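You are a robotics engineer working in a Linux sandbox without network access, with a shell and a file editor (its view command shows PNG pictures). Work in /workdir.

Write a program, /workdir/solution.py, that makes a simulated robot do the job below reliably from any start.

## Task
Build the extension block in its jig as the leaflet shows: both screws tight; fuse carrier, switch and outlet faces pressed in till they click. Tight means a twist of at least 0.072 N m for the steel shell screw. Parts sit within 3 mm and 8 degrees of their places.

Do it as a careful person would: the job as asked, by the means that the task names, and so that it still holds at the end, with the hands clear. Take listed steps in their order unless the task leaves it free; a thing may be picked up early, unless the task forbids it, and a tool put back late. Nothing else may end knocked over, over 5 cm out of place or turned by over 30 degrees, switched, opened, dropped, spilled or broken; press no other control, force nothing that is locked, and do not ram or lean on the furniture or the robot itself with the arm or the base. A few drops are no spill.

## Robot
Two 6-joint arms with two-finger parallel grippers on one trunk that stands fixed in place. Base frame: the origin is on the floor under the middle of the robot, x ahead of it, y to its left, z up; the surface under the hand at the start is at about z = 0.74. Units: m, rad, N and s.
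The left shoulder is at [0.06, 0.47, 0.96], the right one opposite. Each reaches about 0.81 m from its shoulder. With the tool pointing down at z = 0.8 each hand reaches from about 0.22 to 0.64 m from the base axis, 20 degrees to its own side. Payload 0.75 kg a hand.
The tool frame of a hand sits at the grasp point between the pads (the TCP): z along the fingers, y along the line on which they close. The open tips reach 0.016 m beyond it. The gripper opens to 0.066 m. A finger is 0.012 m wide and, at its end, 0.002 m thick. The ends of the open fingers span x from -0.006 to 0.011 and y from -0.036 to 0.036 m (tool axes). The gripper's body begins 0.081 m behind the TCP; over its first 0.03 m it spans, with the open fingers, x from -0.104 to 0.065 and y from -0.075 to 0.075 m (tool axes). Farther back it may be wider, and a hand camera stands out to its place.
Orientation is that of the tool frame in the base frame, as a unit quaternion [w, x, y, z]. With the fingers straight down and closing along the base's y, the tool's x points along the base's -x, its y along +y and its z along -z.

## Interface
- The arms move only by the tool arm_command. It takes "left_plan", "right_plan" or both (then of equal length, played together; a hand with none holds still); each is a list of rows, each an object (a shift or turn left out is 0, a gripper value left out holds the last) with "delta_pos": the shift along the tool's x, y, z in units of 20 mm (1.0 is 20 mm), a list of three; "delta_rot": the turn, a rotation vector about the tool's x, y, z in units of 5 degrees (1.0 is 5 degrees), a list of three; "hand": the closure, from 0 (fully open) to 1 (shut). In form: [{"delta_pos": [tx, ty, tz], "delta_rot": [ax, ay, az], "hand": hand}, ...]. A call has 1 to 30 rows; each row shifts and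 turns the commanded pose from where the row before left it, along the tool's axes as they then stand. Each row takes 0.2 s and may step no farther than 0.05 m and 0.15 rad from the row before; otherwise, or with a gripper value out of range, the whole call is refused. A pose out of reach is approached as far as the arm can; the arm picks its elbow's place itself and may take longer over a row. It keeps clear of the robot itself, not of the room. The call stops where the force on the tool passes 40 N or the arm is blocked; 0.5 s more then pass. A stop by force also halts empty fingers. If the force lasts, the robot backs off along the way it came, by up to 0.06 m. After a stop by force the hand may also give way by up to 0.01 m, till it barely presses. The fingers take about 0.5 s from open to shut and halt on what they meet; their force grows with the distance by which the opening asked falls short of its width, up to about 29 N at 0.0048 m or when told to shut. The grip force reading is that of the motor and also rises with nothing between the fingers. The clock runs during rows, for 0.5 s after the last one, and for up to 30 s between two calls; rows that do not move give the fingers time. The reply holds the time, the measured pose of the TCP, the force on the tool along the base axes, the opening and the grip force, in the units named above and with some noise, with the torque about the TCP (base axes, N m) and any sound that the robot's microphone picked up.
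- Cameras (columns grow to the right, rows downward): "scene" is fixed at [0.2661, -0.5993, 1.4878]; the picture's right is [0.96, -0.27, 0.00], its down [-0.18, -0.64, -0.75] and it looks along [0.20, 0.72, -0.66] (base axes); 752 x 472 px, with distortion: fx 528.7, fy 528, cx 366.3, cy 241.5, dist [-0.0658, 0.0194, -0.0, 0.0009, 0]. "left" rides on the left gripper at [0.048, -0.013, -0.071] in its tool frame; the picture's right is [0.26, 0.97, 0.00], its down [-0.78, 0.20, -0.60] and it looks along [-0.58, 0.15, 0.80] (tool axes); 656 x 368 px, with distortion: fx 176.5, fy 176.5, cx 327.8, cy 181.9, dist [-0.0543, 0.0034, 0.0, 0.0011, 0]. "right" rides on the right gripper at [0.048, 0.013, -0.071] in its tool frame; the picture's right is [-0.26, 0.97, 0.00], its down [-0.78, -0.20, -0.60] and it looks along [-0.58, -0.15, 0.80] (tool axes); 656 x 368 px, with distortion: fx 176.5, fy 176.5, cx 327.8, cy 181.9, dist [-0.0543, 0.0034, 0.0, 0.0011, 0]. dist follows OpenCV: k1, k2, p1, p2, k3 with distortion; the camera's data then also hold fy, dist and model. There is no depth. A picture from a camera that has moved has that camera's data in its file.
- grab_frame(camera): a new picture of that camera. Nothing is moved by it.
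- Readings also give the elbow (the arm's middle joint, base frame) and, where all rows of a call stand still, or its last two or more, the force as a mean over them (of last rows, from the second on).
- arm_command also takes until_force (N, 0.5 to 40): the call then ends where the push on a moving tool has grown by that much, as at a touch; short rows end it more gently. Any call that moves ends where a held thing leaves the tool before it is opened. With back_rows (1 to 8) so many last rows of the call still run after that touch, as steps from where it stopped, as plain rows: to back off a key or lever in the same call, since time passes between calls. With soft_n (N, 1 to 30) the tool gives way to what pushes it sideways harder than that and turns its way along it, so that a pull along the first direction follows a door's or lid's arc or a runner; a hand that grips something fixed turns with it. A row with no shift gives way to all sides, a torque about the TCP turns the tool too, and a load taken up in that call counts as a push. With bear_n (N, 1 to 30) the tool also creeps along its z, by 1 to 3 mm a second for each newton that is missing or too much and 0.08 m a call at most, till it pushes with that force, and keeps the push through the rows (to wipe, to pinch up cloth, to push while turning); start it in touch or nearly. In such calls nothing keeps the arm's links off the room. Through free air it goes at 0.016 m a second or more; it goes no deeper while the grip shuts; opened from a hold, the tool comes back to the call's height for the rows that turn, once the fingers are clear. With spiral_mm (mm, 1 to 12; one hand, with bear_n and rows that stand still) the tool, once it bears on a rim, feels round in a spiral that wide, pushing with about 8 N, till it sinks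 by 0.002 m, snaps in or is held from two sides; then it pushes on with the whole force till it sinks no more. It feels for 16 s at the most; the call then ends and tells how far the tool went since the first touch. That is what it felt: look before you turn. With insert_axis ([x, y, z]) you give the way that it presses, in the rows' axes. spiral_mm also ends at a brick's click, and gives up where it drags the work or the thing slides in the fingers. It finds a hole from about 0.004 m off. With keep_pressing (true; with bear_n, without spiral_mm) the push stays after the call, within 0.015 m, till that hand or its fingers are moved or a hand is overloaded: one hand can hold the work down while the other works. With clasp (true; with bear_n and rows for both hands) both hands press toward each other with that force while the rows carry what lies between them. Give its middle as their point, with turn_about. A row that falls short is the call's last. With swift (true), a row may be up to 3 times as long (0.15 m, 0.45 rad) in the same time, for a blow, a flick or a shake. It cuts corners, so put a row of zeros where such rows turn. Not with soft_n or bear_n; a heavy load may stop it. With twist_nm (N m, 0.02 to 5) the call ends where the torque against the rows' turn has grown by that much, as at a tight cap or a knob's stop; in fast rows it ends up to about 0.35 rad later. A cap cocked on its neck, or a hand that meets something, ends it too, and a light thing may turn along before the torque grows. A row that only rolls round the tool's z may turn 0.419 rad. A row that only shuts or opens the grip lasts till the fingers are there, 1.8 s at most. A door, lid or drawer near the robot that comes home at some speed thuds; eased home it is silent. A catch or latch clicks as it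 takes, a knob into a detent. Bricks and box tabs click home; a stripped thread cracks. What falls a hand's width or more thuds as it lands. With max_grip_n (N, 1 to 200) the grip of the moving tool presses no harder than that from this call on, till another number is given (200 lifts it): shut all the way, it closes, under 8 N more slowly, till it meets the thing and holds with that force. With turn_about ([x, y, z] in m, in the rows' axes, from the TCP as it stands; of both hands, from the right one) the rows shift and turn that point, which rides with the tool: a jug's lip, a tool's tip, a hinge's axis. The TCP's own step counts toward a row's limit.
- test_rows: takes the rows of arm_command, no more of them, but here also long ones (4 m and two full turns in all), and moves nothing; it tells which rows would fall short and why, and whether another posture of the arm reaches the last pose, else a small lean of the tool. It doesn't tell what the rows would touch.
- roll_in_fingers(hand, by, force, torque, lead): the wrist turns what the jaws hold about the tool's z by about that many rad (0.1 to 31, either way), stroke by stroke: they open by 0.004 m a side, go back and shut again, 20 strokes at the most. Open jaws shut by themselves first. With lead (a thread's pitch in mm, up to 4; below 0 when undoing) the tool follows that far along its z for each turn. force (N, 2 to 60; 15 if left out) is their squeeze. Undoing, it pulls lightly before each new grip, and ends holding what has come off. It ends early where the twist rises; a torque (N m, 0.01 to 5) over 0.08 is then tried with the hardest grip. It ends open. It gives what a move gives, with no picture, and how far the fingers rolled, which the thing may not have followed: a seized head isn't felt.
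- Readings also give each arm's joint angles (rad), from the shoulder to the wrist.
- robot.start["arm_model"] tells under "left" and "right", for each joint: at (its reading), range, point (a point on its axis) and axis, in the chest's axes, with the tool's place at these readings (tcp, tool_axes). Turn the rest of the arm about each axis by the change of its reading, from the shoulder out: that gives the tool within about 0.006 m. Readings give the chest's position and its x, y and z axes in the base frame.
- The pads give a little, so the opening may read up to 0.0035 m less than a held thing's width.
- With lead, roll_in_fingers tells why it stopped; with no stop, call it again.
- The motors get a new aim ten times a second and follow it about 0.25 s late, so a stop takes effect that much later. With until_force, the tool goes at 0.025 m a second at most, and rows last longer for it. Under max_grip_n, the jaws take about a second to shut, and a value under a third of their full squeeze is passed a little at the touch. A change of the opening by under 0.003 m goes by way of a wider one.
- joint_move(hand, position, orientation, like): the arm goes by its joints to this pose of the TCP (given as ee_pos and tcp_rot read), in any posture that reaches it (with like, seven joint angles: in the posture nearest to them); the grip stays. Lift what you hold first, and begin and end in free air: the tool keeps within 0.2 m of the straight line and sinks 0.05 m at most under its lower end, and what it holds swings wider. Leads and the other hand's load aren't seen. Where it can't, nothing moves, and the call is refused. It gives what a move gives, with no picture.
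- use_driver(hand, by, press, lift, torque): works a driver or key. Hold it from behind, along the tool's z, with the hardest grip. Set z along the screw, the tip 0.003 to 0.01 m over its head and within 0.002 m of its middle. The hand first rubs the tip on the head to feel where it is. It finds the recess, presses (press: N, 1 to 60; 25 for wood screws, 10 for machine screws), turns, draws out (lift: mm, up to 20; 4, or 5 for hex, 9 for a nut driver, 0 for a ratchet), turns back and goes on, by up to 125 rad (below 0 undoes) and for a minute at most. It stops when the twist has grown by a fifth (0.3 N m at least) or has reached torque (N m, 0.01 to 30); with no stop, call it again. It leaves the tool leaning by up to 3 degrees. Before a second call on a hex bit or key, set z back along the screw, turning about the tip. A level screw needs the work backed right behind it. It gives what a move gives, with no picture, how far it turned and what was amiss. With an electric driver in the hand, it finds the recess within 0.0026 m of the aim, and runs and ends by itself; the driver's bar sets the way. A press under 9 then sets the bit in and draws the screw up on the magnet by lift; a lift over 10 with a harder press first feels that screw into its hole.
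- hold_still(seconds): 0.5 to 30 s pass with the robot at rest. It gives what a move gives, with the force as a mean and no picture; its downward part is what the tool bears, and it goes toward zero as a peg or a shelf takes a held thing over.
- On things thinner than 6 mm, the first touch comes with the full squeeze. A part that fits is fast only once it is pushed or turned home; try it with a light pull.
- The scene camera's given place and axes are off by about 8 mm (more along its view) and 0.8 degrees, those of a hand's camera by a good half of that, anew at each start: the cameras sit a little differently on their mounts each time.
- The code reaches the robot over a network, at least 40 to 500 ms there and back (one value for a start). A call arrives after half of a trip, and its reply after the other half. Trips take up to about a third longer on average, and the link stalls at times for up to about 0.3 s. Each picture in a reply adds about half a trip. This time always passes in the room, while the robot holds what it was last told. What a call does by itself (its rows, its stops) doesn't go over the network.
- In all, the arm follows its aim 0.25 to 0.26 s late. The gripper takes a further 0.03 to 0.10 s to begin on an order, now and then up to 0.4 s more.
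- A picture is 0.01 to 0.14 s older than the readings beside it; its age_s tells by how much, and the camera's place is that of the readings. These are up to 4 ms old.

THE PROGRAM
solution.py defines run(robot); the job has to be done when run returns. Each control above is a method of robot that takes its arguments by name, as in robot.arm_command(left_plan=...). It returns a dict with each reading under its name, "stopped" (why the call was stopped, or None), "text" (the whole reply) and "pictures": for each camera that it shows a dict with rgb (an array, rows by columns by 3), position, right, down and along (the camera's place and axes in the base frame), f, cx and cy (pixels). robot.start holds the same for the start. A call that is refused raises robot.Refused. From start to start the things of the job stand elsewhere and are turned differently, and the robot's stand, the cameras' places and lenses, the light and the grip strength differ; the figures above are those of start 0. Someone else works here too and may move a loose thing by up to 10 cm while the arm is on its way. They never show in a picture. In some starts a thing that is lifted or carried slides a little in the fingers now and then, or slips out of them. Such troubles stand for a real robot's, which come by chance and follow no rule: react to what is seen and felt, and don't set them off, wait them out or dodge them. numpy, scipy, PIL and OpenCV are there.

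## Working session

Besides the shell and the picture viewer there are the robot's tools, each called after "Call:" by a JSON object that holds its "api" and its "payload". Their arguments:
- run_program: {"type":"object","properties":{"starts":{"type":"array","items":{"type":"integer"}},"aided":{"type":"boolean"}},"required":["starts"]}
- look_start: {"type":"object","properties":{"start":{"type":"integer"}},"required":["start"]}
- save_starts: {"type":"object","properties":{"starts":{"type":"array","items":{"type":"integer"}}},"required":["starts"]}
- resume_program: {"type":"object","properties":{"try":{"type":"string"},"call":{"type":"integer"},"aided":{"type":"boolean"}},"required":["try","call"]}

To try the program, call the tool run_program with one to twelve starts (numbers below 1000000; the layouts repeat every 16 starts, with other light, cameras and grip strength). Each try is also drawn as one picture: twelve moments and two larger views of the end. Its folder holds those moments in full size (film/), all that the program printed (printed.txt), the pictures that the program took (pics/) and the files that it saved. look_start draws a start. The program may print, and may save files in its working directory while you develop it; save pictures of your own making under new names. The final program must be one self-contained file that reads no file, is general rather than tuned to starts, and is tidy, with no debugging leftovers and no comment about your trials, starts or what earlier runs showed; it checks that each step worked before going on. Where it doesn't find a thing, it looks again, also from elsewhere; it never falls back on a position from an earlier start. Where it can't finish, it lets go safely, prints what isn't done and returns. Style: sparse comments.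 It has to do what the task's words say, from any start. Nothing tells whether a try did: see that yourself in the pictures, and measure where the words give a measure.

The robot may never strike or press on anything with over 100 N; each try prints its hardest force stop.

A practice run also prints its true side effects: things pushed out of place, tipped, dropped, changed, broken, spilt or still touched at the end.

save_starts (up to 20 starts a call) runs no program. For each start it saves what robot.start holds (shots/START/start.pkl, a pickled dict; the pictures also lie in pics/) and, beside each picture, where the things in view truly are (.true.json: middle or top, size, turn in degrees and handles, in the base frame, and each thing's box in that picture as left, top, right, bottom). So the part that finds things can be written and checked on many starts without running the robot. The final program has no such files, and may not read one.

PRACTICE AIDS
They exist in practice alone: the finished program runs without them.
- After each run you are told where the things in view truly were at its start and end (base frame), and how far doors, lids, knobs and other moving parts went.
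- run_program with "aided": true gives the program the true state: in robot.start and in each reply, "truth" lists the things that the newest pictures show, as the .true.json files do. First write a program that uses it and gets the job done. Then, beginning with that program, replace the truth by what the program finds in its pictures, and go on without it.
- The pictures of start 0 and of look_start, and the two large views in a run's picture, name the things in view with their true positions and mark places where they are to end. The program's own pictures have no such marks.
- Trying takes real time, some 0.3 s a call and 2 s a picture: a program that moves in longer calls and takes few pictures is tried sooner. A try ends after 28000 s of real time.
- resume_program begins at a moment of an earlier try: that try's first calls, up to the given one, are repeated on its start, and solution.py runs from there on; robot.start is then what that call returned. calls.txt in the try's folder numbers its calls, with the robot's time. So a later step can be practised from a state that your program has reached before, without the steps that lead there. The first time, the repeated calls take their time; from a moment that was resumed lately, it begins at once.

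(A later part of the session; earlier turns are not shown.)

```bash
cd /workdir; cat src/60_handling.py
```

```text
# ---------------------------------------------------------------- picking up and setting down

SHELL_BLOCKS = (walls(0, 214, 50, 3, 0, RIM) + [box(0, 0, 214, 50, 0, 7)] + [box(x, 0, 10, 10, 0, 27) for x in SCREW_X]
                + [box(a * 94, b * 23.3, 8, 2.4, 0, 20) for a in (-1, 1) for b in (-1, 1)])
WORKING_X = .415
PATIENCE = 3800  # s, after which nothing is retried
TRAIL = .07  # the share of the board's way by which loose parts slip back on it
HANDLES = {'right': [((187, -33), 28), ((152, -100), 22)], 'left': [((-245, 0), 16), ((-245, 40), 16), ((-165, 0), 16)]}
HANDLE_ZONES = {'right': box(172, -65, 52, 128, 0, 30), 'left': box(-245, 0, 20, 52, 0, 30)}


class Handling(Finder):
    def obstacles(self, without=None, sunk=0):
        if not self.parts:
            return super().obstacles()
        return Obstacles(self.furniture(sunk) + [around(self.jig, solid, 'shell') for solid in SHELL_BLOCKS]
                         + [part.block() for part in self.parts if part is not without and part.grip is None])

    def working_pose(self):
        return self.home @ at(y=min(WORKING_X - self.home[0, 3], 0) / MM)

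    def handle_zone(self, side):
        return around(self.jig, HANDLE_ZONES[side])

    def lid_zone(self):
        return around(self.jig, box(*FREE_MIDDLE, 232, 64, 0, 30))

    def rides(self, part):
        local = inv(self.jig) @ part.T
        return (apply(local, part.kind.shape.corners)[:, 2].min() > -.003
                and inside_board(apply(local, part.kind.middle)) > (.025 if part.kind is UPPER else 0))

    def crowding(self, arm, T, width, obstacles, gaps=(.012, .007)):
        """The cost of having the fingers around a thing at this tool pose, and the opening for it."""
        near, best = obstacles.near(T[:3, 3], .17), (np.inf, OPEN)
        shut = near.arm_clearance(arm.side, inverse(arm.side, T), hand_points(width))
        for k, opening in enumerate(np.minimum(width + np.array(gaps), OPEN)):
            if shut > .001 and best[0] > .4 * k:
                clearances = near.distances(apply(T, hand_points(opening))).min(1)
                above = near.distances(apply(shifted(T, .015 * Z), hand_points(opening))).min()
                room, body = min(shut, clearances.min(), above), clearances[-len(HAND_POINTS):].min()
                cost = .4 * k + (max(.005 - room, 0) / .0025) ** 2 + (max(.015 - body, 0) / .008) ** 2
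                best = min(best, (cost if room > .001 else np.inf, opening))
        return best

    def askew_grips(self, part):
        """Grips that are turned about the vertical from the part's sides; span is the part's width as they meet it."""
        grips, up = [], part.T[2, :3]
        for grip, skew in itertools.product(part.kind.grips, np.array([-36, -24, -12, 12, 24, 36]) * DEG):
            if abs(up @ grip.T[:3, 1]) < .15 and up @ grip.T[:3, 2] < -.5:
                T = nudged(grip.T, np.r_[0, 0, 0, up * skew], part.kind.middle)
                span = max(np.ptp(part.kind.shape.corners @ T[:3, 1]).round(3), grip.width)
                grips += [Record(T=T, width=grip.width, span=span, cost=grip.cost + 2 * abs(skew))] * int(span < OPEN - .008)
        return grips

    def plan(self, part, goals, grips, seating=False):
        """The best arm and grip to take the part to one of the goals, each a cost and a pose in the jig's frame."""
        kind, best = part.kind, Record(cost=np.inf, part=part)
        if not (goals and grips):
            return best
        here, there = self.obstacles(part, 3), self.obstacles(part, 0 if seating else 3)
        extra, places = np.array([cost for cost, _ in goals]), self.jig @ np.array([T for _, T in goals])
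        places[:, 2, 3] += (kind.catch + .003) * (seating and kind in (SCREW, FACE))
        if part.grip is None:
            tools = part.T @ np.array([grip.T for grip in grips])
            failures = sum((norm(tools[:, :3, 3] - T[:3, 3]) < .015) & ((tools * T)[:, :3, :3].sum((1, 2)) > 2.88)
                           for T in part.shunned)
            options = [(cost + grip.cost, arm, grip) for arm in self.arms.values()
                       for cost, grip in zip(awkwardness(arm.side, tools) + .5 * failures ** 3, grips) if cost < np.inf]
        else:
            options = [(0, arm, Record(T=part.grip, width=arm.widths[0], span=arm.opening))
                       for arm in self.arms.values() if arm.part is part]
        checks = 0
        for cost, arm, grip in sorted(options, key=lambda option: option[0]):
            if cost + extra.min() > best.cost - .05 or checks > 2500:
                break
            puts = extra + awkwardness(arm.side, places @ grip.T) * (1 + seating)
            puts += .7 * sway(arm.side, places @ grip.T) * (seating and kind is SCREW)
            if cost + puts.min() >= best.cost - .05:
                continue
            crowded, opening = self.crowding(arm, part.T @ grip.T, grip.span, here) if part.grip is None else (0, OPEN)
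            for k in np.argsort(puts)[:12]:
                checks += 1
                total = cost + crowded + puts[k]
                if total >= best.cost - .05:
                    break
                total += self.crowding(arm, places[k] @ grip.T, grip.span, there, (.007,))[0] * (1 + seating)
                if total < best.cost:
                    best = Record(cost=total, part=part, arm=arm, G=grip.T, width=grip.width, span=grip.span,
                                  opening=opening, pick_cost=cost + crowded, goal=goals[k][1])
        return best

    def plan_seating(self, part, seat):
        """A screw's foot is only in view with the camera's side level or a little lowered."""
        grips = [copy.copy(grip) for grip in part.kind.grips if grip.seating]
        for grip in grips:
            grip.cost += 2.5 * max(grip.T[2, 0], 0) * (part.kind is SCREW)
        return self.plan(part, [(0, seat @ twin) for twin in part.kind.twins], grips, True)

    def plan_rest(self, part, seats):
        """To a free place that is handy for one of the seats, upright or a quarter turn nearer to it.

        Failing that, the part makes a detour: it is only moved, as it lies and however it can be gripped.
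        """
        kind = part.kind
        tips = [np.eye(3)] if part.T[2, 2] > -.5 else [R for R in flat_poses(kind) if abs(R[2, 2]) < .5]
        plan = self.plan(part, self.rest_goals(part, seats, tips), kind.grips)
        plan.detour, extra = False, 5 + 2 * part.detours
        if plan.cost > extra + 2 and part.grip is None:
            obstacles = self.obstacles(part, 3)
            goals = [(cost + extra + self.uprighting_cost(kind, self.jig @ T, obstacles), T)
                     for cost, T in self.rest_goals(part, seats, [part.T[:3, :3]])]
            other = self.plan(part, goals, kind.grips + self.askew_grips(part))
            other.detour = True
            return min(plan, other, key=lambda plan: plan.cost)
        return plan

    def uprighting_cost(self, kind, T, obstacles):
        """How much worse than at best a part in this pose could be gripped to stand it up."""
        grips = [grip for grip in kind.grips if grip.T[2, 2] < -.68 and (T @ grip.T)[2, 2] < -.62]
        options = [(cost + grip.cost, arm, grip) for arm in self.arms.values() if grips
                   for cost, grip in zip(awkwardness(arm.side, T @ np.array([grip.T for grip in grips])), grips)]
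        return min([4] + [cost + self.crowding(arm, T @ grip.T, grip.width, obstacles)[0] - 1.2 * (T[2, 2] < .5)
                          for cost, arm, grip in sorted(options, key=lambda option: option[0])[:2] if cost < 4])

    def rest_goals(self, part, seats, tips):
        kind, cell, low = part.kind, .005, np.array([-.48, -.3, 0])
        grid = low + cell * np.moveaxis(np.indices((192, 80, 1)), 0, -1)[:, :, 0]
        inside = inside_board(grid)
        grid[..., 2] = -BOARD_THICKNESS * MM * (inside < 0)
        things = Obstacles([b for b in self.obstacles(part).blocks if b.name not in ('bench', 'board')]
                           + [self.handle_zone(side) for side in HANDLES]
                           + [self.lid_zone() for other in self.others(part) if other.kind is UPPER and not self.rides(other)])
        room = np.array([things.distances(apply(self.jig, row + .005 * Z)).min(1) for row in grid])
        bench = np.minimum(np.abs(grid[..., 0]) - BOARD[2] / 2 * MM - .008,
                           apply(inv(self.home) @ self.jig, grid)[..., 1] - BENCH_FRONT * MM)
        bench = np.minimum(bench, .3 - np.abs(grid[..., 0]))
        room = np.minimum(room, np.where(inside > 0, inside + .012 * (kind is UPPER), bench))
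        spots, work = grid[::3, ::3].reshape(-1, 3), self.working_pose()
        room = np.minimum(room, np.roll(room, -round(TRAIL * norm(gap(self.jig, work)[:3]) / cell), 1))
        later = np.where(spots[:, 2:] < 0, apply(self.jig, spots), apply(work, spots))
        handy = [norm((later - shoulder)[:, :2]) for shoulder in SHOULDER.values()
                 if min(norm(((work @ seat)[:3, 3] - shoulder)[:2]) for seat in seats) < .61]
        fixed = 25 * np.clip(np.min(handy, 0) - .55, 0, .2) + 1. * (spots[:, 2] < 0) + 1.5 * norm(spots - [0, -.11, 0])
        goals, wanted = [], .03 if kind is SCREW else .022
        for tip, yaw in itertools.product(tips, np.arange(0, 360, 30) * DEG):
            R = rot(Z * yaw) @ tip
            skin = (kind.skin - kind.middle) @ R.T
            index = np.clip((spots[:, None, :2] + skin[:, :2] - low[:2]) / cell + .5, 0, np.array(room.shape) - 1).astype(int)
            free = room[index[..., 0], index[..., 1]].min(1)
            costs = fixed + (np.maximum(wanted - free, 0) / .012) ** 2 + .2 * abs(np.sin(yaw)) + 99 * (free < .008)
            foot = -(kind.shape.corners - kind.middle) @ R[2]
            goals += [(costs[k], pose(R, spots[k] + Z * foot.max() - R @ kind.middle)) for k in np.argsort(costs)[:120:2]
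                      if costs[k] < 99]
        return goals

    def take_bearings(self, arm, exact=False):
        arm.reset()
        arm.stay(1)
        return self.look(arm, exact)

    def lower(self, arm, T, **options):
        """Comes down on a tool pose from above, correcting on the way."""
        arm.move(shifted(T, .019 * Z), step=.009, **options)
        for height in .013, .006, 0:
            arm.trim()
            arm.move(shifted(T, height * Z), step=.0024, fine=True)
            note('   lower', (gap(shifted(T, height * Z), arm.T)[:3] * 1e3).round(1))  #D

    def rise(self, arm, height):
        arm.settle()
        T = arm.T
        path = arm.line(shifted(T, .012 * Z), step=.004, fine=True)
        return arm.play(path + list(arm.sweep(path[-1], arm.raised(path[-1], T[2, 3] + height))))

    def refit(self, part, view):
        kind, T = part.kind, part.T
        views = self.screened(kind, [view], self.others(part), part.centre)
        flat, shifts = np.abs(T[2, :3]).max() > .995, lattice((11, 11, 0), 1)
        fits = []
        for turn in (0, -10, 10)[:1 if kind is UPPER or kind is SCREW and flat else 3]:
            start = nudged(T, np.r_[0, 0, 0, 0, 0, turn * DEG], part.centre)
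            match = edge_match(kind.shape, start, views, shifts, 1.2) - (norm(shifts) / .04) ** 2
            for shift in [shifts[match.argmax()]] + [0 * Z] * (turn == 0):
                fits.append(self.weigh(kind, shifted(start, shift), flat, views, (2, 2, .4, .3, .3, 5) if flat else (2, 2, 1, 3, 3, 4)))
        found = best_of(fits)
        note('  refit', kind.name, found.worth, found.score, found.colour, (gap(T, found.T) * 1e3).round(1), DEV.robot.err(kind, found.T))  #D
        picture(view, [(kind.shape, found.T)], 'refit')  #D
        if found.worth < kind.sure - .3:
            raise Lost(f'the {kind.name} is not where it was')
        part.place(found.T)

    def see_held(self, arm, view, floor=None):
        """Fits the held part, which can slide and swing between the pads; floor is its height, if known.

        A long part that stands on something is level, and a picture cannot tell a strip's height.
        """
        part, axes, fits = arm.part, view.tool[:3, :3], []
        kind, T = part.kind, view.tool @ inv(part.grip)
        shape, pad = Hidden(kind.shape, [(self.shell(), self.jig)]), apply(view.tool, np.array([PAD_X, 0, 11]) * MM)
        tall = not floor and kind is not STRIP
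        steps = lattice((4, 0, 4), 1) - [0, 0, .002] if tall else lattice((5, 0, 0), .5)
        shifts = steps[:, :1] * unit(np.cross(axes[:, 1], Z)) + steps * Z
        swings = np.arange(-6, 7) * min(3 * DEG, .004 / kind.size)
        for swing in [np.cross(T[:3, 2], Z) @ axes[:, 1]] if floor and kind.long else swings:
            U = nudged(T, np.r_[0, 0, 0, axes[:, 1] * swing], pad)
            U = shifted(U, Z * (floor - apply(U, kind.shape.corners)[:, 2].min())) if floor else U
            costs = (norm(steps) / .02) ** 2 + (swing / .27) ** 2
            k = np.argmax(edge_match(shape, U, [view], shifts, .8) - costs)
            found = fit([shape], shifted(U, shifts[k]), [view], (.6, .3, .6 if tall else .15, .3, .8, .4), (2, 1.5), axes,
                        kind.middle)
            found.worth = found.score + agreement(kind, found.T, [view])[0] - costs[k]
            fits.append(found)
        found = best_of(fits)  #D
        note('  held', kind.name, found.worth, (gap(inv(view.tool) @ T, inv(view.tool) @ found.T) * [1e3, 1e3, 1e3, 57, 57, 57]).round(1), DEV.robot.err(kind, found.T))  #D
        picture(view, [(kind.shape, found.T)], 'held')  #D
        return best_of(fits)

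    def check_hold(self, arm):
        if not arm.holds():
            raise Lost(f'the {arm.part.kind.name} is not held as it should be')

    def pick(self, plan):
        part = plan.part
        if plan.cost == np.inf:
            part.misses.append(part.centre)
            raise Lost(f'no way to grip the {part.kind.name}')
        arm = plan.arm
        note('pick', part.kind.name, arm.side, 'cost', plan.cost, plan.pick_cost, 'tilt', np.arccos(-(part.T @ plan.G)[2, 2]) / DEG, 'q', inverse(arm.side, part.T @ plan.G))  #D
        part.shunned.append(part.T @ plan.G)
        for _ in range(3):
            T, planned = part.T @ plan.G, part.centre
            start = T @ at(z=-28 * (trunk_room(T) > .04))
            self.go(arm, arm.raised(inverse(arm.side, start), T[2, 3] + .035), max(plan.opening, .04), .015)
            self.refit(part, self.take_bearings(arm))
            if norm(part.centre - planned) < .005:
                break
        T = part.T @ plan.G
        cost, opening = self.crowding(arm, T, plan.span, self.obstacles(part, 3))
        if cost + awkwardness(arm.side, T) > plan.pick_cost + 1 + .7 * part.replans:
            part.replans += 1
            raise Trouble(f'the planned grip does not suit the {part.kind.name}')
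        self.lower(arm, T, opening=opening)
        if norm(gap(T, arm.T)[:3]) > .0012:
            arm.trim()
            arm.move(T, step=.001, fine=True)
        note('  at', (gap(T, arm.T) * 1e3).round(1))  #D
        if norm(gap(T, arm.T)[:3]) > .005:
            raise Lost(f'the fingers did not get around the {part.kind.name}')
        arm.settle()
        arm.shut(plan.width, plan.span)
        slip = gap(np.eye(4), inv(T) @ arm.T) * [1, 0, 1, 0, 1, 0]
        part.grip, arm.part = plan.G @ nudged(np.eye(4), slip), part
        note('  width', arm.width * 1e3, (gap(T, arm.T) * 1e3).round(1))  #D
        if not arm.holds():
            part.misses.append(part.centre)
        self.check_hold(arm)
        self.rise(arm, .03)
        self.check_hold(arm)
        part.shunned.clear()

    def let_go(self, arm, by=.009, push=0):
        part, arm.part = arm.part, None
        part.T, part.grip = arm.T @ inv(part.grip), None
        arm.relax()
        if not push:
            arm.stay(1)
        arm.stay(4, opening=min(max(arm.widths[0], arm.width) + by, OPEN), force=-push * Z)

    def carry(self, arm, goal, height):
        """Takes the held part to a height over a pose in the jig's frame."""
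        part = arm.part
        T = shifted(self.jig @ goal @ part.grip, Z * height)
        self.go(arm, arm.raised(inverse(arm.side, T), T[2, 3] + .018), margin=.012)
        arm.reset()
        arm.move(T, step=.005)
        self.check_hold(arm)
        view = self.look(arm, True)
        if part.kind.long:
            arm.holds_at(self.see_held(arm, view).T)

    def set_down(self, plan):
        part, arm = plan.part, plan.arm
        self.carry(arm, plan.goal, .026)
        T = self.jig @ plan.goal
        self.lower(arm, shifted(T @ part.grip, .003 * Z))
        arm.feel_down(.008)
        note('set down', part.kind.name, plan.goal[:3, 3] * 1e3, (gap(T @ part.grip, arm.T) * 1e3).round(1), DEV.robot.true(part.kind, T)['tilt'])  #D
        self.let_go(arm, .012)
        part.place(shifted(T, gap(T, part.T)[:3] * [1, 1, 0]))
        self.rise(arm, .04)
        note('  ', DEV.robot.err(part.kind, part.T))  #D

    def free_hands(self):
        """Sets down what a hand holds and takes the hands up; tells whether a part's place is unknown after that."""
        unknown = False
        for arm in self.arms.values():
            if arm.part and arm.holds():
                self.rise(arm, .03)
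                plan = self.plan_rest(arm.part, arm.part.kind.seats)
                if plan.cost < np.inf:
                    with contextlib.suppress(Trouble):
                        self.set_down(plan)
            if arm.part:
                unknown = True
                if arm.width > .002:
                    arm.feel_down(arm.T[2, 3] - self.jig[2, 3] + .01)
                self.let_go(arm, .012)
            if arm.T[2, 3] < self.jig[2, 3] + .06:
                self.rise(arm, .04)
        return unknown

    def recover(self, part, trouble):
        note('TROUBLE', trouble)  #D
        if max(arm.reply['time'] for arm in self.arms.values()) > PATIENCE:
            raise trouble
        if (self.free_hands() or isinstance(trouble, Lost)) and part:
            with contextlib.suppress(Trouble):
                self.find(part)

    def shift(self, plan):
        self.pick(plan)
        self.set_down(plan)
        plan.part.detours += plan.detour
        if plan.span > plan.width:
            self.find(plan.part)
```

```bash
cd /workdir; cat src/40_arm.py src/90_job.py
```

```text
# ---------------------------------------------------------------- one arm

class Trouble(Exception):
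    """A step did not work out; the caller retries."""


class Lost(Trouble):
    """The part is not where it was thought to be."""


OPEN, PAD_GIVE = .066, .0012
STIFFNESS = np.array([65, 200, 200, 40, 200, 13])
PARKED = {side: pose(downward(np.pi), [.27, sign * .47, 1.09]) for side, sign in (('left', 1), ('right', -1))}


def quaternion_pose(position, q):
    w, v = q[0], np.array(q[1:], float)
    return pose(rot(unit(v) * 2 * np.arctan2(norm(v), w)), position)


def camera_pose(picture):
    u, _, vt = np.linalg.svd(np.array([picture['right'], picture['down'], picture['along']]).T)
    return pose(u @ vt, picture['position'])


def between(A, B, step, turn=.08):
    """Poses on the straight way from A to B, without A."""
    way = gap(A, B)
    n = int(max(1, np.ceil(norm(way[:3]) / step), np.ceil(norm(way[3:]) / turn)))
    return [nudged(A, way * k / n) for k in range(1, n + 1)]


class Arm:
    """Poses are true ones: the readings plus the joint offsets that the calibration finds."""

    def __init__(self, robot, side):
        self.robot, self.side, self.clicked, self.clicks = robot, side, False, 0
        self.offset = self.usual_offset = np.zeros(6)
        self.read(robot.start)
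        self.aim, self.goal = self.read_pose, self.q
        self.heading = self.slack = self.lag = np.zeros(6)
        self.opening, self.part, self.widths = OPEN, None, (0, 0)
        self.picture = robot.start['pictures'][side]
        self.given_mount = inv(self.read_pose) @ camera_pose(self.picture)
        self.mount = self.seen_mount = self.given_mount
        self.masks, self.mat_colour = {}, None

    def read(self, reply):
        self.reply = reply
        self.read_pose = quaternion_pose(reply[self.side + '_ee_pos'], reply[self.side + '_tcp_rot'])
        self.width = reply[self.side + '_gripper_width']
        self.listen(reply)

    def listen(self, reply):
        for sound in re.findall(r'snap|pop', ' '.join(re.findall(r'heard: .*', reply.get('text', '')))):
            self.clicked = sound == 'snap'
            self.clicks += 1 if self.clicked else -1

    @property
    def q(self):
        return inverse(self.side, self.read_pose) + self.offset

    @property
    def T(self):
        return forward(self.side, self.q)

    def correct(self, offset):
        self.goal, self.offset = self.goal - self.offset + offset, offset

    def has(self, kind):
        return self.part is not None and self.part.kind is kind

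    def holds(self, tolerance=.0025):
        return self.widths[0] - tolerance < self.width + PAD_GIVE < self.widths[1] + tolerance

    def shut(self, least, most=0, rows=5):
        """Shuts the fingers on something that should be of this width, or of a width in this range."""
        self.stay(rows, opening=0)
        self.widths = least, max(least, most)
        self.opening = self.widths[1]

    def holds_at(self, T):
        """Takes note of where the newest picture shows the held part."""
        self.part.T, self.part.grip = T, inv(T) @ self.view().tool

    def points(self):
        load = [apply(inv(self.part.grip), self.part.kind.skin)] if self.part else []
        return np.vstack([hand_points(self.opening), *load])

    def friction(self, q):
        """How far each joint's command has to lead it."""
        reach = np.hypot(*(chain(self.side, q)[2] - SHOULDER[self.side])[:2])
        band = .003 + .02 * reach
        return np.array([0, .005 - band, -.0065, 0, 0, 0]) + self.heading * [.0046, band, .0065, .0035, .003, .006]

    def send(self, aims, hand=None, **options):
        """Plays commanded poses; returns why the arm stopped early, if it did."""
        steps = []
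        for T in aims:
            steps += between(steps[-1] if steps else self.aim, T, .047, .43 if options.get('swift') else .145)
        for first in range(0, len(steps), 30):
            rows = []
            for T in steps[first:first + 30]:
                move, self.aim = inv(self.aim) @ T, T
                rows.append({'delta_pos': (move[:3, 3] / .02).tolist(), 'delta_rot': (rotvec(move) / (5 * DEG)).tolist()})
                if hand is not None:
                    rows[-1]['hand'] = float(hand)
            self.read(self.robot.arm_command(**{self.side + '_plan': rows}, **options))
            if self.reply['stopped']:
                self.aim, self.goal = self.read_pose, self.q
                return self.reply['stopped']
            if 'out of reach' in self.reply['text']:
                self.aim, self.goal = self.command(self.q), self.q
                return 'out of reach'

    def command(self, q, push=(0, 0, 0)):
        """The pose to ask for: each joint is led by its friction and by the force to be exerted."""
        lead = jacobian(self.side, q, forward(self.side, q)[:3, 3])[:3].T @ push / STIFFNESS
        return forward(self.side, q - self.offset + self.friction(q) + self.lag + lead)

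    def play(self, path, opening=None, force=(0, 0, 0), **options):
        aims = []
        for q in path:
            self.slack = np.clip(self.slack + (q - self.goal) / 5e-4, -1, 1)
            self.heading, self.goal = np.where(np.abs(self.slack) == 1, self.slack, self.heading), q
            aims.append(self.command(q, force))
        if opening is not None:
            self.opening = opening
        return self.send(aims, None if opening is None else 1 - opening / OPEN, **options)

    def move(self, *poses, step=.012, fine=False, **options):
        return self.play(self.line(*poses, step=step, fine=fine), **options)

    def stay(self, rows, **options):
        return self.play([self.goal] * rows, **options)

    def settle(self):
        """Goes on from where the arm is; the waist rests in the middle of its friction."""
        self.goal = self.q
        self.heading, self.slack = self.heading * [0, 1, 1, 1, 1, 1], self.slack * [0, 1, 1, 1, 1, 1]

    def relax(self):
        """Goes on from where the arm is, with all joints in the middle of their friction, where none creeps."""
        self.goal = self.q
        self.heading = self.slack = np.zeros(6)

    def reset(self):
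        """The commanded pose drifts and cannot be read; after a move by the joints it is the measured one."""
        self.relax()
        self.lag = np.zeros(6)
        T = self.read_pose
        with contextlib.suppress(self.robot.Refused):
            self.read(self.robot.joint_move(hand=self.side, position=T[:3, 3].tolist(),
                                            orientation=np.roll(Rotation.from_matrix(T[:3, :3]).as_quat(), 1).tolist(),
                                            like=list(self.reply[self.side + '_joint angles'])))
            self.aim, self.goal = self.read_pose, self.q

    def trim(self):
        """Learns from how far the free arm has missed its goal."""
        self.lag = np.clip(self.lag + (self.goal - self.q) * [0, .8, .6, .6, .6, .6], -.02, .02)
        self.settle()

    def feel_down(self, most):
        """Sinks in small steps until the hand no longer follows; tells whether it met something."""
        heights = [self.T[2, 3]]
        for _ in range(round(most / .002) + 3):
            self.move(shifted(forward(self.side, self.goal), -.002 * Z), fine=True)
            heights.append(self.T[2, 3])
            if len(heights) > 3 and heights[-3] - heights[-1] < .0011:
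                note('   felt', (np.diff(heights) * 1e3).round(1))  #D
                return True

    def without_waist(self, T):
        """T swung about the fingertips into the arm's present plane, since the waist only moves in jerks."""
        pivot = apply(T, inv(self.part.grip)[:3, 3] if self.has(DRIVER) else .022 * Z)
        axis, across = Z if T[2, 2] > -.3 else level(self.goal[0]), level(self.goal[0] + np.pi / 2)
        for _ in range(2):
            wrist = apply(T, -HAND * Z)
            swing = across @ (SHOULDER[self.side] - wrist) / (across @ np.cross(axis, wrist - pivot))
            T = nudged(T, np.r_[0, 0, 0, axis * swing], pivot)
        return T

    def line(self, *poses, step=.012, fine=False, start=None):
        ends = [forward(self.side, self.goal) if start is None else start]
        ends += [self.without_waist(T) if fine else T for T in poses]
        return [inverse(self.side, T) for a, b in zip(ends, ends[1:]) for T in between(a, b, step)]

    def sweep(self, q0, q1, step=.012):
        """The straight way in joint space, without its start."""
        probes = [forward(self.side, q) for q in np.linspace(q0, q1, 5)]
        steps = np.array([gap(a, b) for a, b in zip(probes, probes[1:])])
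        n = int(np.ceil(4 * max(norm(steps[:, :3]).max(), norm(steps[:, 3:]).max() * .15, 1e-6) / step))
        return np.linspace(q0, q1, n + 1)[1:]

    def raised(self, q, height):
        T = forward(self.side, q)
        T[2, 3] = max(T[2, 3], height)
        inward = unit((SHOULDER[self.side] - T[:3, 3]) * [1, 1, 0])
        for pull in np.arange(0, .2, .01):
            if inverse(self.side, shifted(T, inward * pull))[2] > .6:
                break
        return np.clip(inverse(self.side, shifted(T, inward * pull)), LOWEST, HIGHEST)

    def route(self, goal, obstacles, margin):
        """Joint positions between which the straight ways to the goal are free, or None."""
        points, start = self.points(), self.goal
        ends = [(obstacles.arm_clearance(self.side, q, points), forward(self.side, q)[:3, 3]) for q in (start, goal)]

        def free(q):
            tip = forward(self.side, q)[:3, 3]
            need = min(margin, *(clearance - .002 + .1 * norm(tip - end) for clearance, end in ends))
            return obstacles.arm_clearance(self.side, q, points) > need

        def clear(*way):
            return all(free(q) for a, b in zip(way, way[1:]) for path in [self.sweep(a, b)]
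                       for k in (2, 0, 1, 3) for q in path[k::4])

        low = max(end[2] for _, end in ends)
        for via in [[]] + [[self.raised(start, z), self.raised(goal, z)] for z in (low + .025, .88, .94, 1.02) if z > low]:
            if clear(start, *via, goal):
                return [start, *via, goal]
        trees = [[start]], [[goal]]
        for k in range(500):
            own, other = trees[k % 2], trees[1 - k % 2]
            way = own[RANDOM.integers(len(own))]
            step = (RANDOM.normal(size=6) + [0, 0, 1, 0, 0, 0]) * [.04, .04, .04, .2, .2, .4] * RANDOM.uniform(.2, 1.3)
            q = inverse(self.side, nudged(forward(self.side, way[-1]), step))
            if allowed(q) and norm(q - way[-1]) < 1.5 and clear(way[-1], q):
                own.append(way + [q])
                rest = min(other, key=lambda end: norm(end[-1] - q) - 5 * forward(self.side, end[-1])[2, 3])
                if clear(q, rest[-1]):
                    way = (own[-1] + rest[::-1])[::1 - 2 * (k % 2)]
                    for i in range(len(way) - 2, 0, -1):
                        if clear(way[i - 1], way[i + 1]):
                            del way[i]
                    return way

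    def paced(self, way, obstacles):
        """One joint position for each row; slow where there is little room."""
        points, rows = self.points(), []
        for a, b in zip(way, way[1:]):
            path = np.vstack([a, self.sweep(a, b)])
            poses = [forward(self.side, q) for q in path]
            steps = np.array([gap(P, Q) for P, Q in zip(poses, poses[1:])])
            speed = np.clip([.7 * obstacles.arm_clearance(self.side, q, points) for q in path[1:]], .012, .036)
            time = np.r_[0, np.cumsum(np.maximum(norm(steps[:, :3]), norm(steps[:, 3:]) * .27) / speed + 1e-6)]
            ticks = np.linspace(0, time[-1], int(time[-1]) + 2)[1:]
            rows += [a + (b - a) * share for share in np.interp(ticks, time, np.linspace(0, 1, len(time)))] + [b]
        return rows

    def look(self):
        reply = self.robot.grab_frame(camera=self.side)
        self.picture = reply['pictures'][self.side]
        self.listen(reply)
        return self.view()

    def view(self):
        view = View(self.picture, np.eye(4))
        view.arm, view.width = self, self.width
        view.read_q = inverse(self.side, camera_pose(self.picture) @ inv(self.given_mount))
        self.locate(view)
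        key = round(self.width / MM)
        if key not in self.masks:
            self.masks[key] = hand_mask(view, self.seen_mount, key * MM)
        view.range = self.masks[key]
        return view

    def locate(self, view):
        view.tool = forward(self.side, view.read_q + self.offset)
        view.T = view.tool @ self.mount

    def find_camera(self, pictures):
        self.seen_mount, score = find_mount([View(p, self.given_mount) for p in pictures], self.width)
        self.mount, self.masks = self.seen_mount, {}
        return score




# ---------------------------------------------------------------- the job

class Job(Driving):
    def build(self, steps):
        self.scan()
        self.take_stock()
        checkpoint(self, 'stock')  #D
        self.move_board(self.working_pose())
        checkpoint(self, 'near')  #D
        self.work(steps)

    def work(self, steps):
        """Works through the steps, striking each one off when it is done."""
        for step in list(steps):
            if step.action == 'fit':
                self.install(step.kind, step.seat)
            else:
                self.screw_in(step.seat)
                checkpoint(self, 'rolled')  #D
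            if step.action == 'fit' or self.tighten(step.seat):
                steps[:] = [other for other in steps if other is not step]
            if step.action != 'fit': checkpoint(self, 'tight')  #D
            self.press_again()

    def leave(self):
        self.free_hands()
        try:
            self.move_board(self.home)
        finally:
            self.park()


def leaflet_steps():
    return [Record(action=action, kind=kind, seat=seat)
            for kind in KINDS for action in ('fit', 'tighten')[:1 + (kind is SCREW)] for seat in kind.seats]


def run(robot):
    robot = Truth(Rec(robot))  #D
    job, steps = Job(robot), leaflet_steps()
    DEV.S = job  #D
    try:
        job.build(steps)
    except Exception as trouble:
        note(traceback.format_exc())  #D
        print(f'Stopped: {trouble!r}.')
    if steps:
        print('Not done:', ', '.join(f'{step.action} {step.kind.name}' for step in steps))
    try:
        job.leave()
    except Exception as trouble:
        note(traceback.format_exc())  #D
        print(f'The board may not be back in its place: {trouble!r}.')
    note('END', len(steps), (gap(job.home, job.jig) * 1e3).round(1))  #D
```

```bash
cd /workdir; cat src/85_screws.py src/15_parts.py; cat dev/build.py; ls -t dev/exp*.py | head -5; ls -d */ ; ls tries 2>/dev/null | tail -40
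```

```text
# ---------------------------------------------------------------- turning the screws in with the fingers

HEAD_WIDTH, HEAD_HEIGHT = .009, .0032
STRADDLE, HOVER, STROKE = .016, .0013, 1.8


class Turning:
    """Fingers on either side of a screw's head; angles count from the middle of the wrist's range."""

    def __init__(self, arm, centre):
        self.arm, self.centre, self.miss = arm, centre, np.zeros(3)
        self.axes = min((downward(yaw) for yaw in np.arange(0, 360, 5) * DEG),
                        key=lambda R: abs(inverse(arm.side, pose(R, centre + .016 * Z))[5]))

    def tool(self, angle, height):
        R = self.axes @ rot(Z * angle)
        return pose(R, self.centre + Z * height - self.miss - R @ TIPS)

    def angle(self):
        return yaw_of(self.axes.T @ forward(self.arm.side, self.arm.goal)[:3, :3])

    def tips(self):
        return apply(self.arm.T, TIPS) - self.centre

    def path(self, angle, *heights):
        """Rolls to the angle at the first height, then goes on to the others."""
        angles = np.linspace(self.angle(), angle, 2 + int(abs(angle - self.angle()) / .33))
        poses = [self.tool(a, heights[0]) for a in angles] + [self.tool(angle, h) for h in heights[1:]]
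        return [inverse(self.arm.side, self.arm.without_waist(T)) for T in poses]

    def grip(self, tolerance):
        """Rolls the open fingers back and shuts them; tells whether they hold the head."""
        for _ in range(5):
            self.arm.play(self.path(-STROKE, .005, .004, .003, .002, HOVER), swift=True)
            off = self.tips() - HOVER * Z
            self.miss += np.clip(off, -.003, .003) * .7
            note('   regrip', (off * 1e3).round(1))  #D
            if -.0009 < off[2] < tolerance and norm(off) < .003:
                break
        self.arm.shut(HEAD_WIDTH, rows=4)
        return self.arm.holds(.002)

    def stroke(self, tolerance=.0007):
        """Turns the head by one stroke of the wrist, with the hardest grip."""
        for _ in range(3):
            held = self.grip(tolerance)
            if held:
                self.arm.play(self.path(STROKE, HOVER), force=-1.5 * Z, swift=True)
                note('  turn', 'w', self.arm.width * 1e3, 'tq', self.arm.reply[self.arm.side + '_torque'][2], (self.tips() * 1e3).round(1), DEV.robot.rel(self.part))  #D
            self.arm.stay(3, opening=STRADDLE, force=-2 * Z)
            if held:
                return
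        raise Lost('the fingers do not find the screw')

    def head_is_down(self):
        """Feels the head's height with the shut fingertips."""
        arm = self.arm
        arm.play(self.path(0, .003, .007, .012))
        arm.stay(3, opening=0)
        arm.trim()
        arm.move(self.tool(0, .008), step=.002, fine=True)
        down = arm.feel_down(.008) and self.tips()[2] < HEAD_HEIGHT + .0018
        note('  head', self.tips()[2] * 1e3, down)  #D
        arm.move(self.tool(0, .012), step=.003, fine=True)
        arm.stay(3, opening=STRADDLE)
        return down


class Screwing(Assembly):
    def straddle(self, screw):
        """Brings the open fingers down around the head, until they touch the upper shell."""
        centre = apply(self.jig @ screw.seat, .016 * Z)
        turning = Turning(self.nearest_arm(centre), centre)
        turning.part = screw  #D
        arm = turning.arm
        self.go(arm, inverse(arm.side, turning.tool(0, .028)), STRADDLE, .012)
        self.take_bearings(arm, True)
        self.lower(arm, turning.tool(0, .004))
        if not arm.feel_down(.008) or not -.005 < turning.tips()[2] < .0028:
            raise Trouble('the fingers did not get around the screw')
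        note('straddle', (turning.tips() * 1e3).round(1))  #D
        turning.centre = centre + Z * turning.tips()[2]
        return turning

    def roll_in(self, screw):
        """Rolls the screw in until its head is down, and on until the hardest grip slips on it."""
        turning = self.straddle(screw)
        for _ in range(7):
            turning.stroke(.0018)
        for _ in range(3):
            for _ in range(4):
                turning.stroke()
            if turning.head_is_down():
                break
        else:
            raise Trouble('the screw does not go down')
        for _ in range(2):
            turning.stroke()
        note('TIGHT', DEV.robot.rel(screw))  #D
        self.rise(turning.arm, .03)
        screw.T = self.jig @ screw.seat

    def screw_in(self, seat):
        for attempt in range(6):
            screw = next(part for part in self.parts if part.seat is seat)
            try:
                return self.roll_in(screw)
            except Trouble:
                note('TROUBLE', sys.exc_info()[1])  #D
                self.free_hands()
                if not self.looks_seated(screw, self.look(self.nearest_arm(screw.centre), True), attempt % 2):
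                    screw.seat = None
                    self.find(screw)
                    self.install(SCREW, seat)
        raise Trouble('a screw could not be turned in')
def along_x(points, z):
    return points[:, [2, 1, 0]] + [0, 0, z]


def ring(y, radius, z):
    points = lathe((radius, z), sides=10) + [0, y, 0]
    return list(zip(points, np.roll(points, 1, 0)))


class Kind:
    """A sort of part. Its frame has the origin under its middle and the jig's axes when it is in place.

    holds: (point, closing axis, width); the first is the one to assemble with.
    bites: how far the fingertips may reach past that point.
    depth: how far the part sinks into its seat; catch: how much of that is left when it meets its snap or thread.
    aside: a place next to its seat where it stands on the rim.
    sure: the worth of a fit to the pictures that leaves no doubt.
    patches: boxes on the part that are redder than the rest by contrast; they tell its top from its bottom.
    """

    def __init__(self, name, colours, shape, seats, holds, bites, depth, sure, aside, catch=0, twins=2, holes=(),
                 patches=(), contrast=1):
        self.name, self.colours, self.shape, self.seats = name, colours, shape, seats
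        self.sure, self.patches, self.contrast = sure, patches, contrast
        self.depth, self.catch, self.aside = depth * MM, catch * MM, np.r_[aside, 0, 0] * MM
        self.low, self.high = shape.corners.min(0), shape.corners.max(0)
        self.middle, self.size = (self.low + self.high) / 2, norm(self.high - self.low)
        self.long = self.size > .09
        self.skin = fill(*zip(self.low, self.high), .012)
        inner = RANDOM.uniform(self.low, self.high, (600, 3))
        self.inner = inner[shape.holds(inner)][:70] - self.middle
        margin = .003 + .02 * self.size
        self.outer = fill(*zip(self.low - margin, self.high + margin), margin + .1 * self.size) - self.middle
        self.outer = np.vstack([self.outer] + [np.array(hole) * MM - self.middle for hole in holes])
        self.twins = [at(yaw=2 * np.pi * k / twins) for k in range(twins)]
        self.grips = []
        for (point, axis, width), angle, flip, bite, twin in itertools.product(
                holds, np.arange(-180, 180, 7.5) * DEG, (0, np.pi), bites, self.twins[:max(1, twins // 2)]):
            R = rot(axis * angle) @ rot(np.cross(Y, axis) * np.pi / 2) @ downward(flip)
            self.grips.append(Record(T=twin @ pose(R, (point + R @ [-PAD_X, 0, bite - 16]) * MM),
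                                     width=width * MM, span=width * MM, cost=.12 * (bites[0] - bite),
                                     seating=axis is holds[0][1] and R[2, 2] < -.6))


STRIP = Kind('contact strip', ['brass'],
             Shape([box(0, 0, 96, 2.1, 0, 12.6)] + [box(x, 0, 8, 4, 11.6, 18.6) for x in (-34, 0, 34)]),
             [at(STRIP_X, y, FLOOR) for y in (STRIP_Y, -STRIP_Y)], [((0, 0, 14), Y, 4)], (6, 3, 0),
             depth=6.6, sure=1, aside=(2.5, 0))
SWITCH = Kind('switch', ['black', 'slate', 'red'],
              Shape([box(0, 0, 19.6, 25.6, .2, 27.6), box(0, 0, 14.8, 20.3, 27.6, 31.5)]),
              [at(SWITCH_X, 0, FLOOR)], [((0, 0, 19), Y, 26), ((0, 0, 19), X, 20), ((0, 0, 16), Z, 31)], (8, 5, 2, -1),
              depth=7, sure=1.18, aside=(2.6, 3), catch=4.4, patches=[box(0, 0, 16, 22, 28, 33)], contrast=.35)
FUSE = Kind('fuse carrier', ['blue'], Shape([box(0, 0, 11.7, 27.6, .2, 29.8)], marks=outline(0, 0, 2.4, 16.5, 29.8)),
            [at(FUSE_X, 0, FLOOR)], [((0, 0, 20), Y, 28), ((0, 0, 20), X, 12), ((0, 0, 15), Z, 30)], (9, 5, 2, -1),
            depth=7, sure=1.15, aside=(2.6, 3), catch=4.4,
            patches=[box(0, 0, 14, 19, 12, 14.4), box(0, 0, 3, 17, 29, 31)], contrast=.25)
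SLEEVE = Kind('cord sleeve', ['grey', 'slate'],
              Shape([box(0, 0, 13.8, 17.5, .2, 19.6), along_x(lathe((6.7, 7), (4.1, 24.1)), 11.7)]),
              [at(SLEEVE_X, 0, FLOOR)], [((0, 0, 13), Y, 17), ((8.5, 0, 11.7), X, 31)], (6, 3, 0, -2),
              depth=4.4, sure=.97, aside=(-3, 0), twins=1)
UPPER = Kind('upper shell', ['white'], Shape([slab(220, 56, 6, 0, 13.8)], UPPER_CUTS, step=2),
             [at(0, 0, RIM)], [((x, 0, 8), Y, 56) for x in (3, -22, 28)], (5, 2, 0),
             depth=5, sure=1.02, aside=(2.2, 2.4), twins=1,
             holes=[(x + a, b, 12) for x in FACE_X + (SWITCH_X,) for a in (-5, 0, 5) for b in (-8, -3, 3, 8)])
SCREW = Kind('screw', ['steel'], Shape([lathe((4.5, 16.2), (4.5, 19.4)), lathe((2.1, 0), (2.1, 16.2))], step=1),
             [at(x, 0, LID - 16) for x in SCREW_X], [((0, 0, 18), Y, 9)], (4, 2),
             depth=16, sure=.9, aside=(5, 0), catch=5, twins=12)
FACE = Kind('outlet face', ['pink'], Shape([slab(31, 38.8, 3, 6.8, 11.8), box(0, 0, 25, 33, 0, 6.8)],
                                           marks=ring(9.5, 2.4, 11.8) + ring(-9.5, 2.4, 11.8)),
            [at(x, 0, LID - 7) for x in FACE_X], [((0, 0, 9.5), Y, 39), ((0, 0, 9.5), X, 31)], (3, 1),
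            depth=7, sure=1.1, aside=(2, 3), catch=4)
DRIVER = Kind('screwdriver', ['black', 'red'],
              Shape([lathe((10, 119), (14, 134), (15.7, 152), (16.2, 180), (15, 196), (10, 203), sides=16),
                     lathe((7, 99), (10.3, 104), (10, 119)), lathe((.8, 0), (2.4, 2.5), (3, 8), (3, 99), sides=8)], step=3),
              [at(237, -107, 4)], [], [], depth=0, sure=1, aside=(0, 0))
KINDS = STRIP, SWITCH, FUSE, SLEEVE, UPPER, SCREW, FACE


class Part:
    """T is its pose; grip is the pose of the tool that holds it, in the part's frame.

    misses: where it was thought to be when a grip failed; shunned: the tool poses that were tried on it.
    """

    def __init__(self, kind, T):
        self.kind, self.seat, self.grip, self.misses, self.shunned = kind, None, None, [], []
        self.detours = self.replans = 0
        self.place(T)

    def place(self, T):
        self.T, self.missing = T, False
        if self.kind is SCREW and abs(T[2, 2]) < .9:
            self.T = T @ at(yaw=np.arctan2(T[2, 1], T[2, 0]))

    @property
    def centre(self):
        return apply(self.T, self.kind.middle)

    def block(self):
        return around(self.T, self.kind.shape.corners / MM, 'part')

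    def solids(self):
        return [apply(self.T, solid * MM) for solid in self.kind.shape.solids]


"""build.py [dev|final|expN]"""
import glob,sys,re
src=''.join(open(f).read() for f in sorted(glob.glob('/workdir/src/[0-9]*.py'))).rstrip()+'\n'
open('/workdir/dev/lib.py','w').write(src)
aid=open('/workdir/dev/aid.py').read()
if len(sys.argv)>1:
    if sys.argv[1]=='final': out=''.join(l for l in src.splitlines(True) if not l.rstrip().endswith('#D'))
    elif sys.argv[1]=='dev': out=src+'\n\n'+aid
    else: out=src+'\n\n'+open(f'/workdir/dev/{sys.argv[1]}.py').read().replace('#AID',aid).replace('from lib import *','')
    compile(out,'solution','exec'); open('/workdir/solution.py','w').write(out)
dev/exp36.py
dev/exp35.py
dev/exp34.py
dev/exp33.py
dev/exp32.py
dev/
pics/
runs/
shots/
src/
src_019/
src_020/
src_old_010/
src_old_014/
src_old_015/
src_old_017/
src_old_018/
start0/
v/
```

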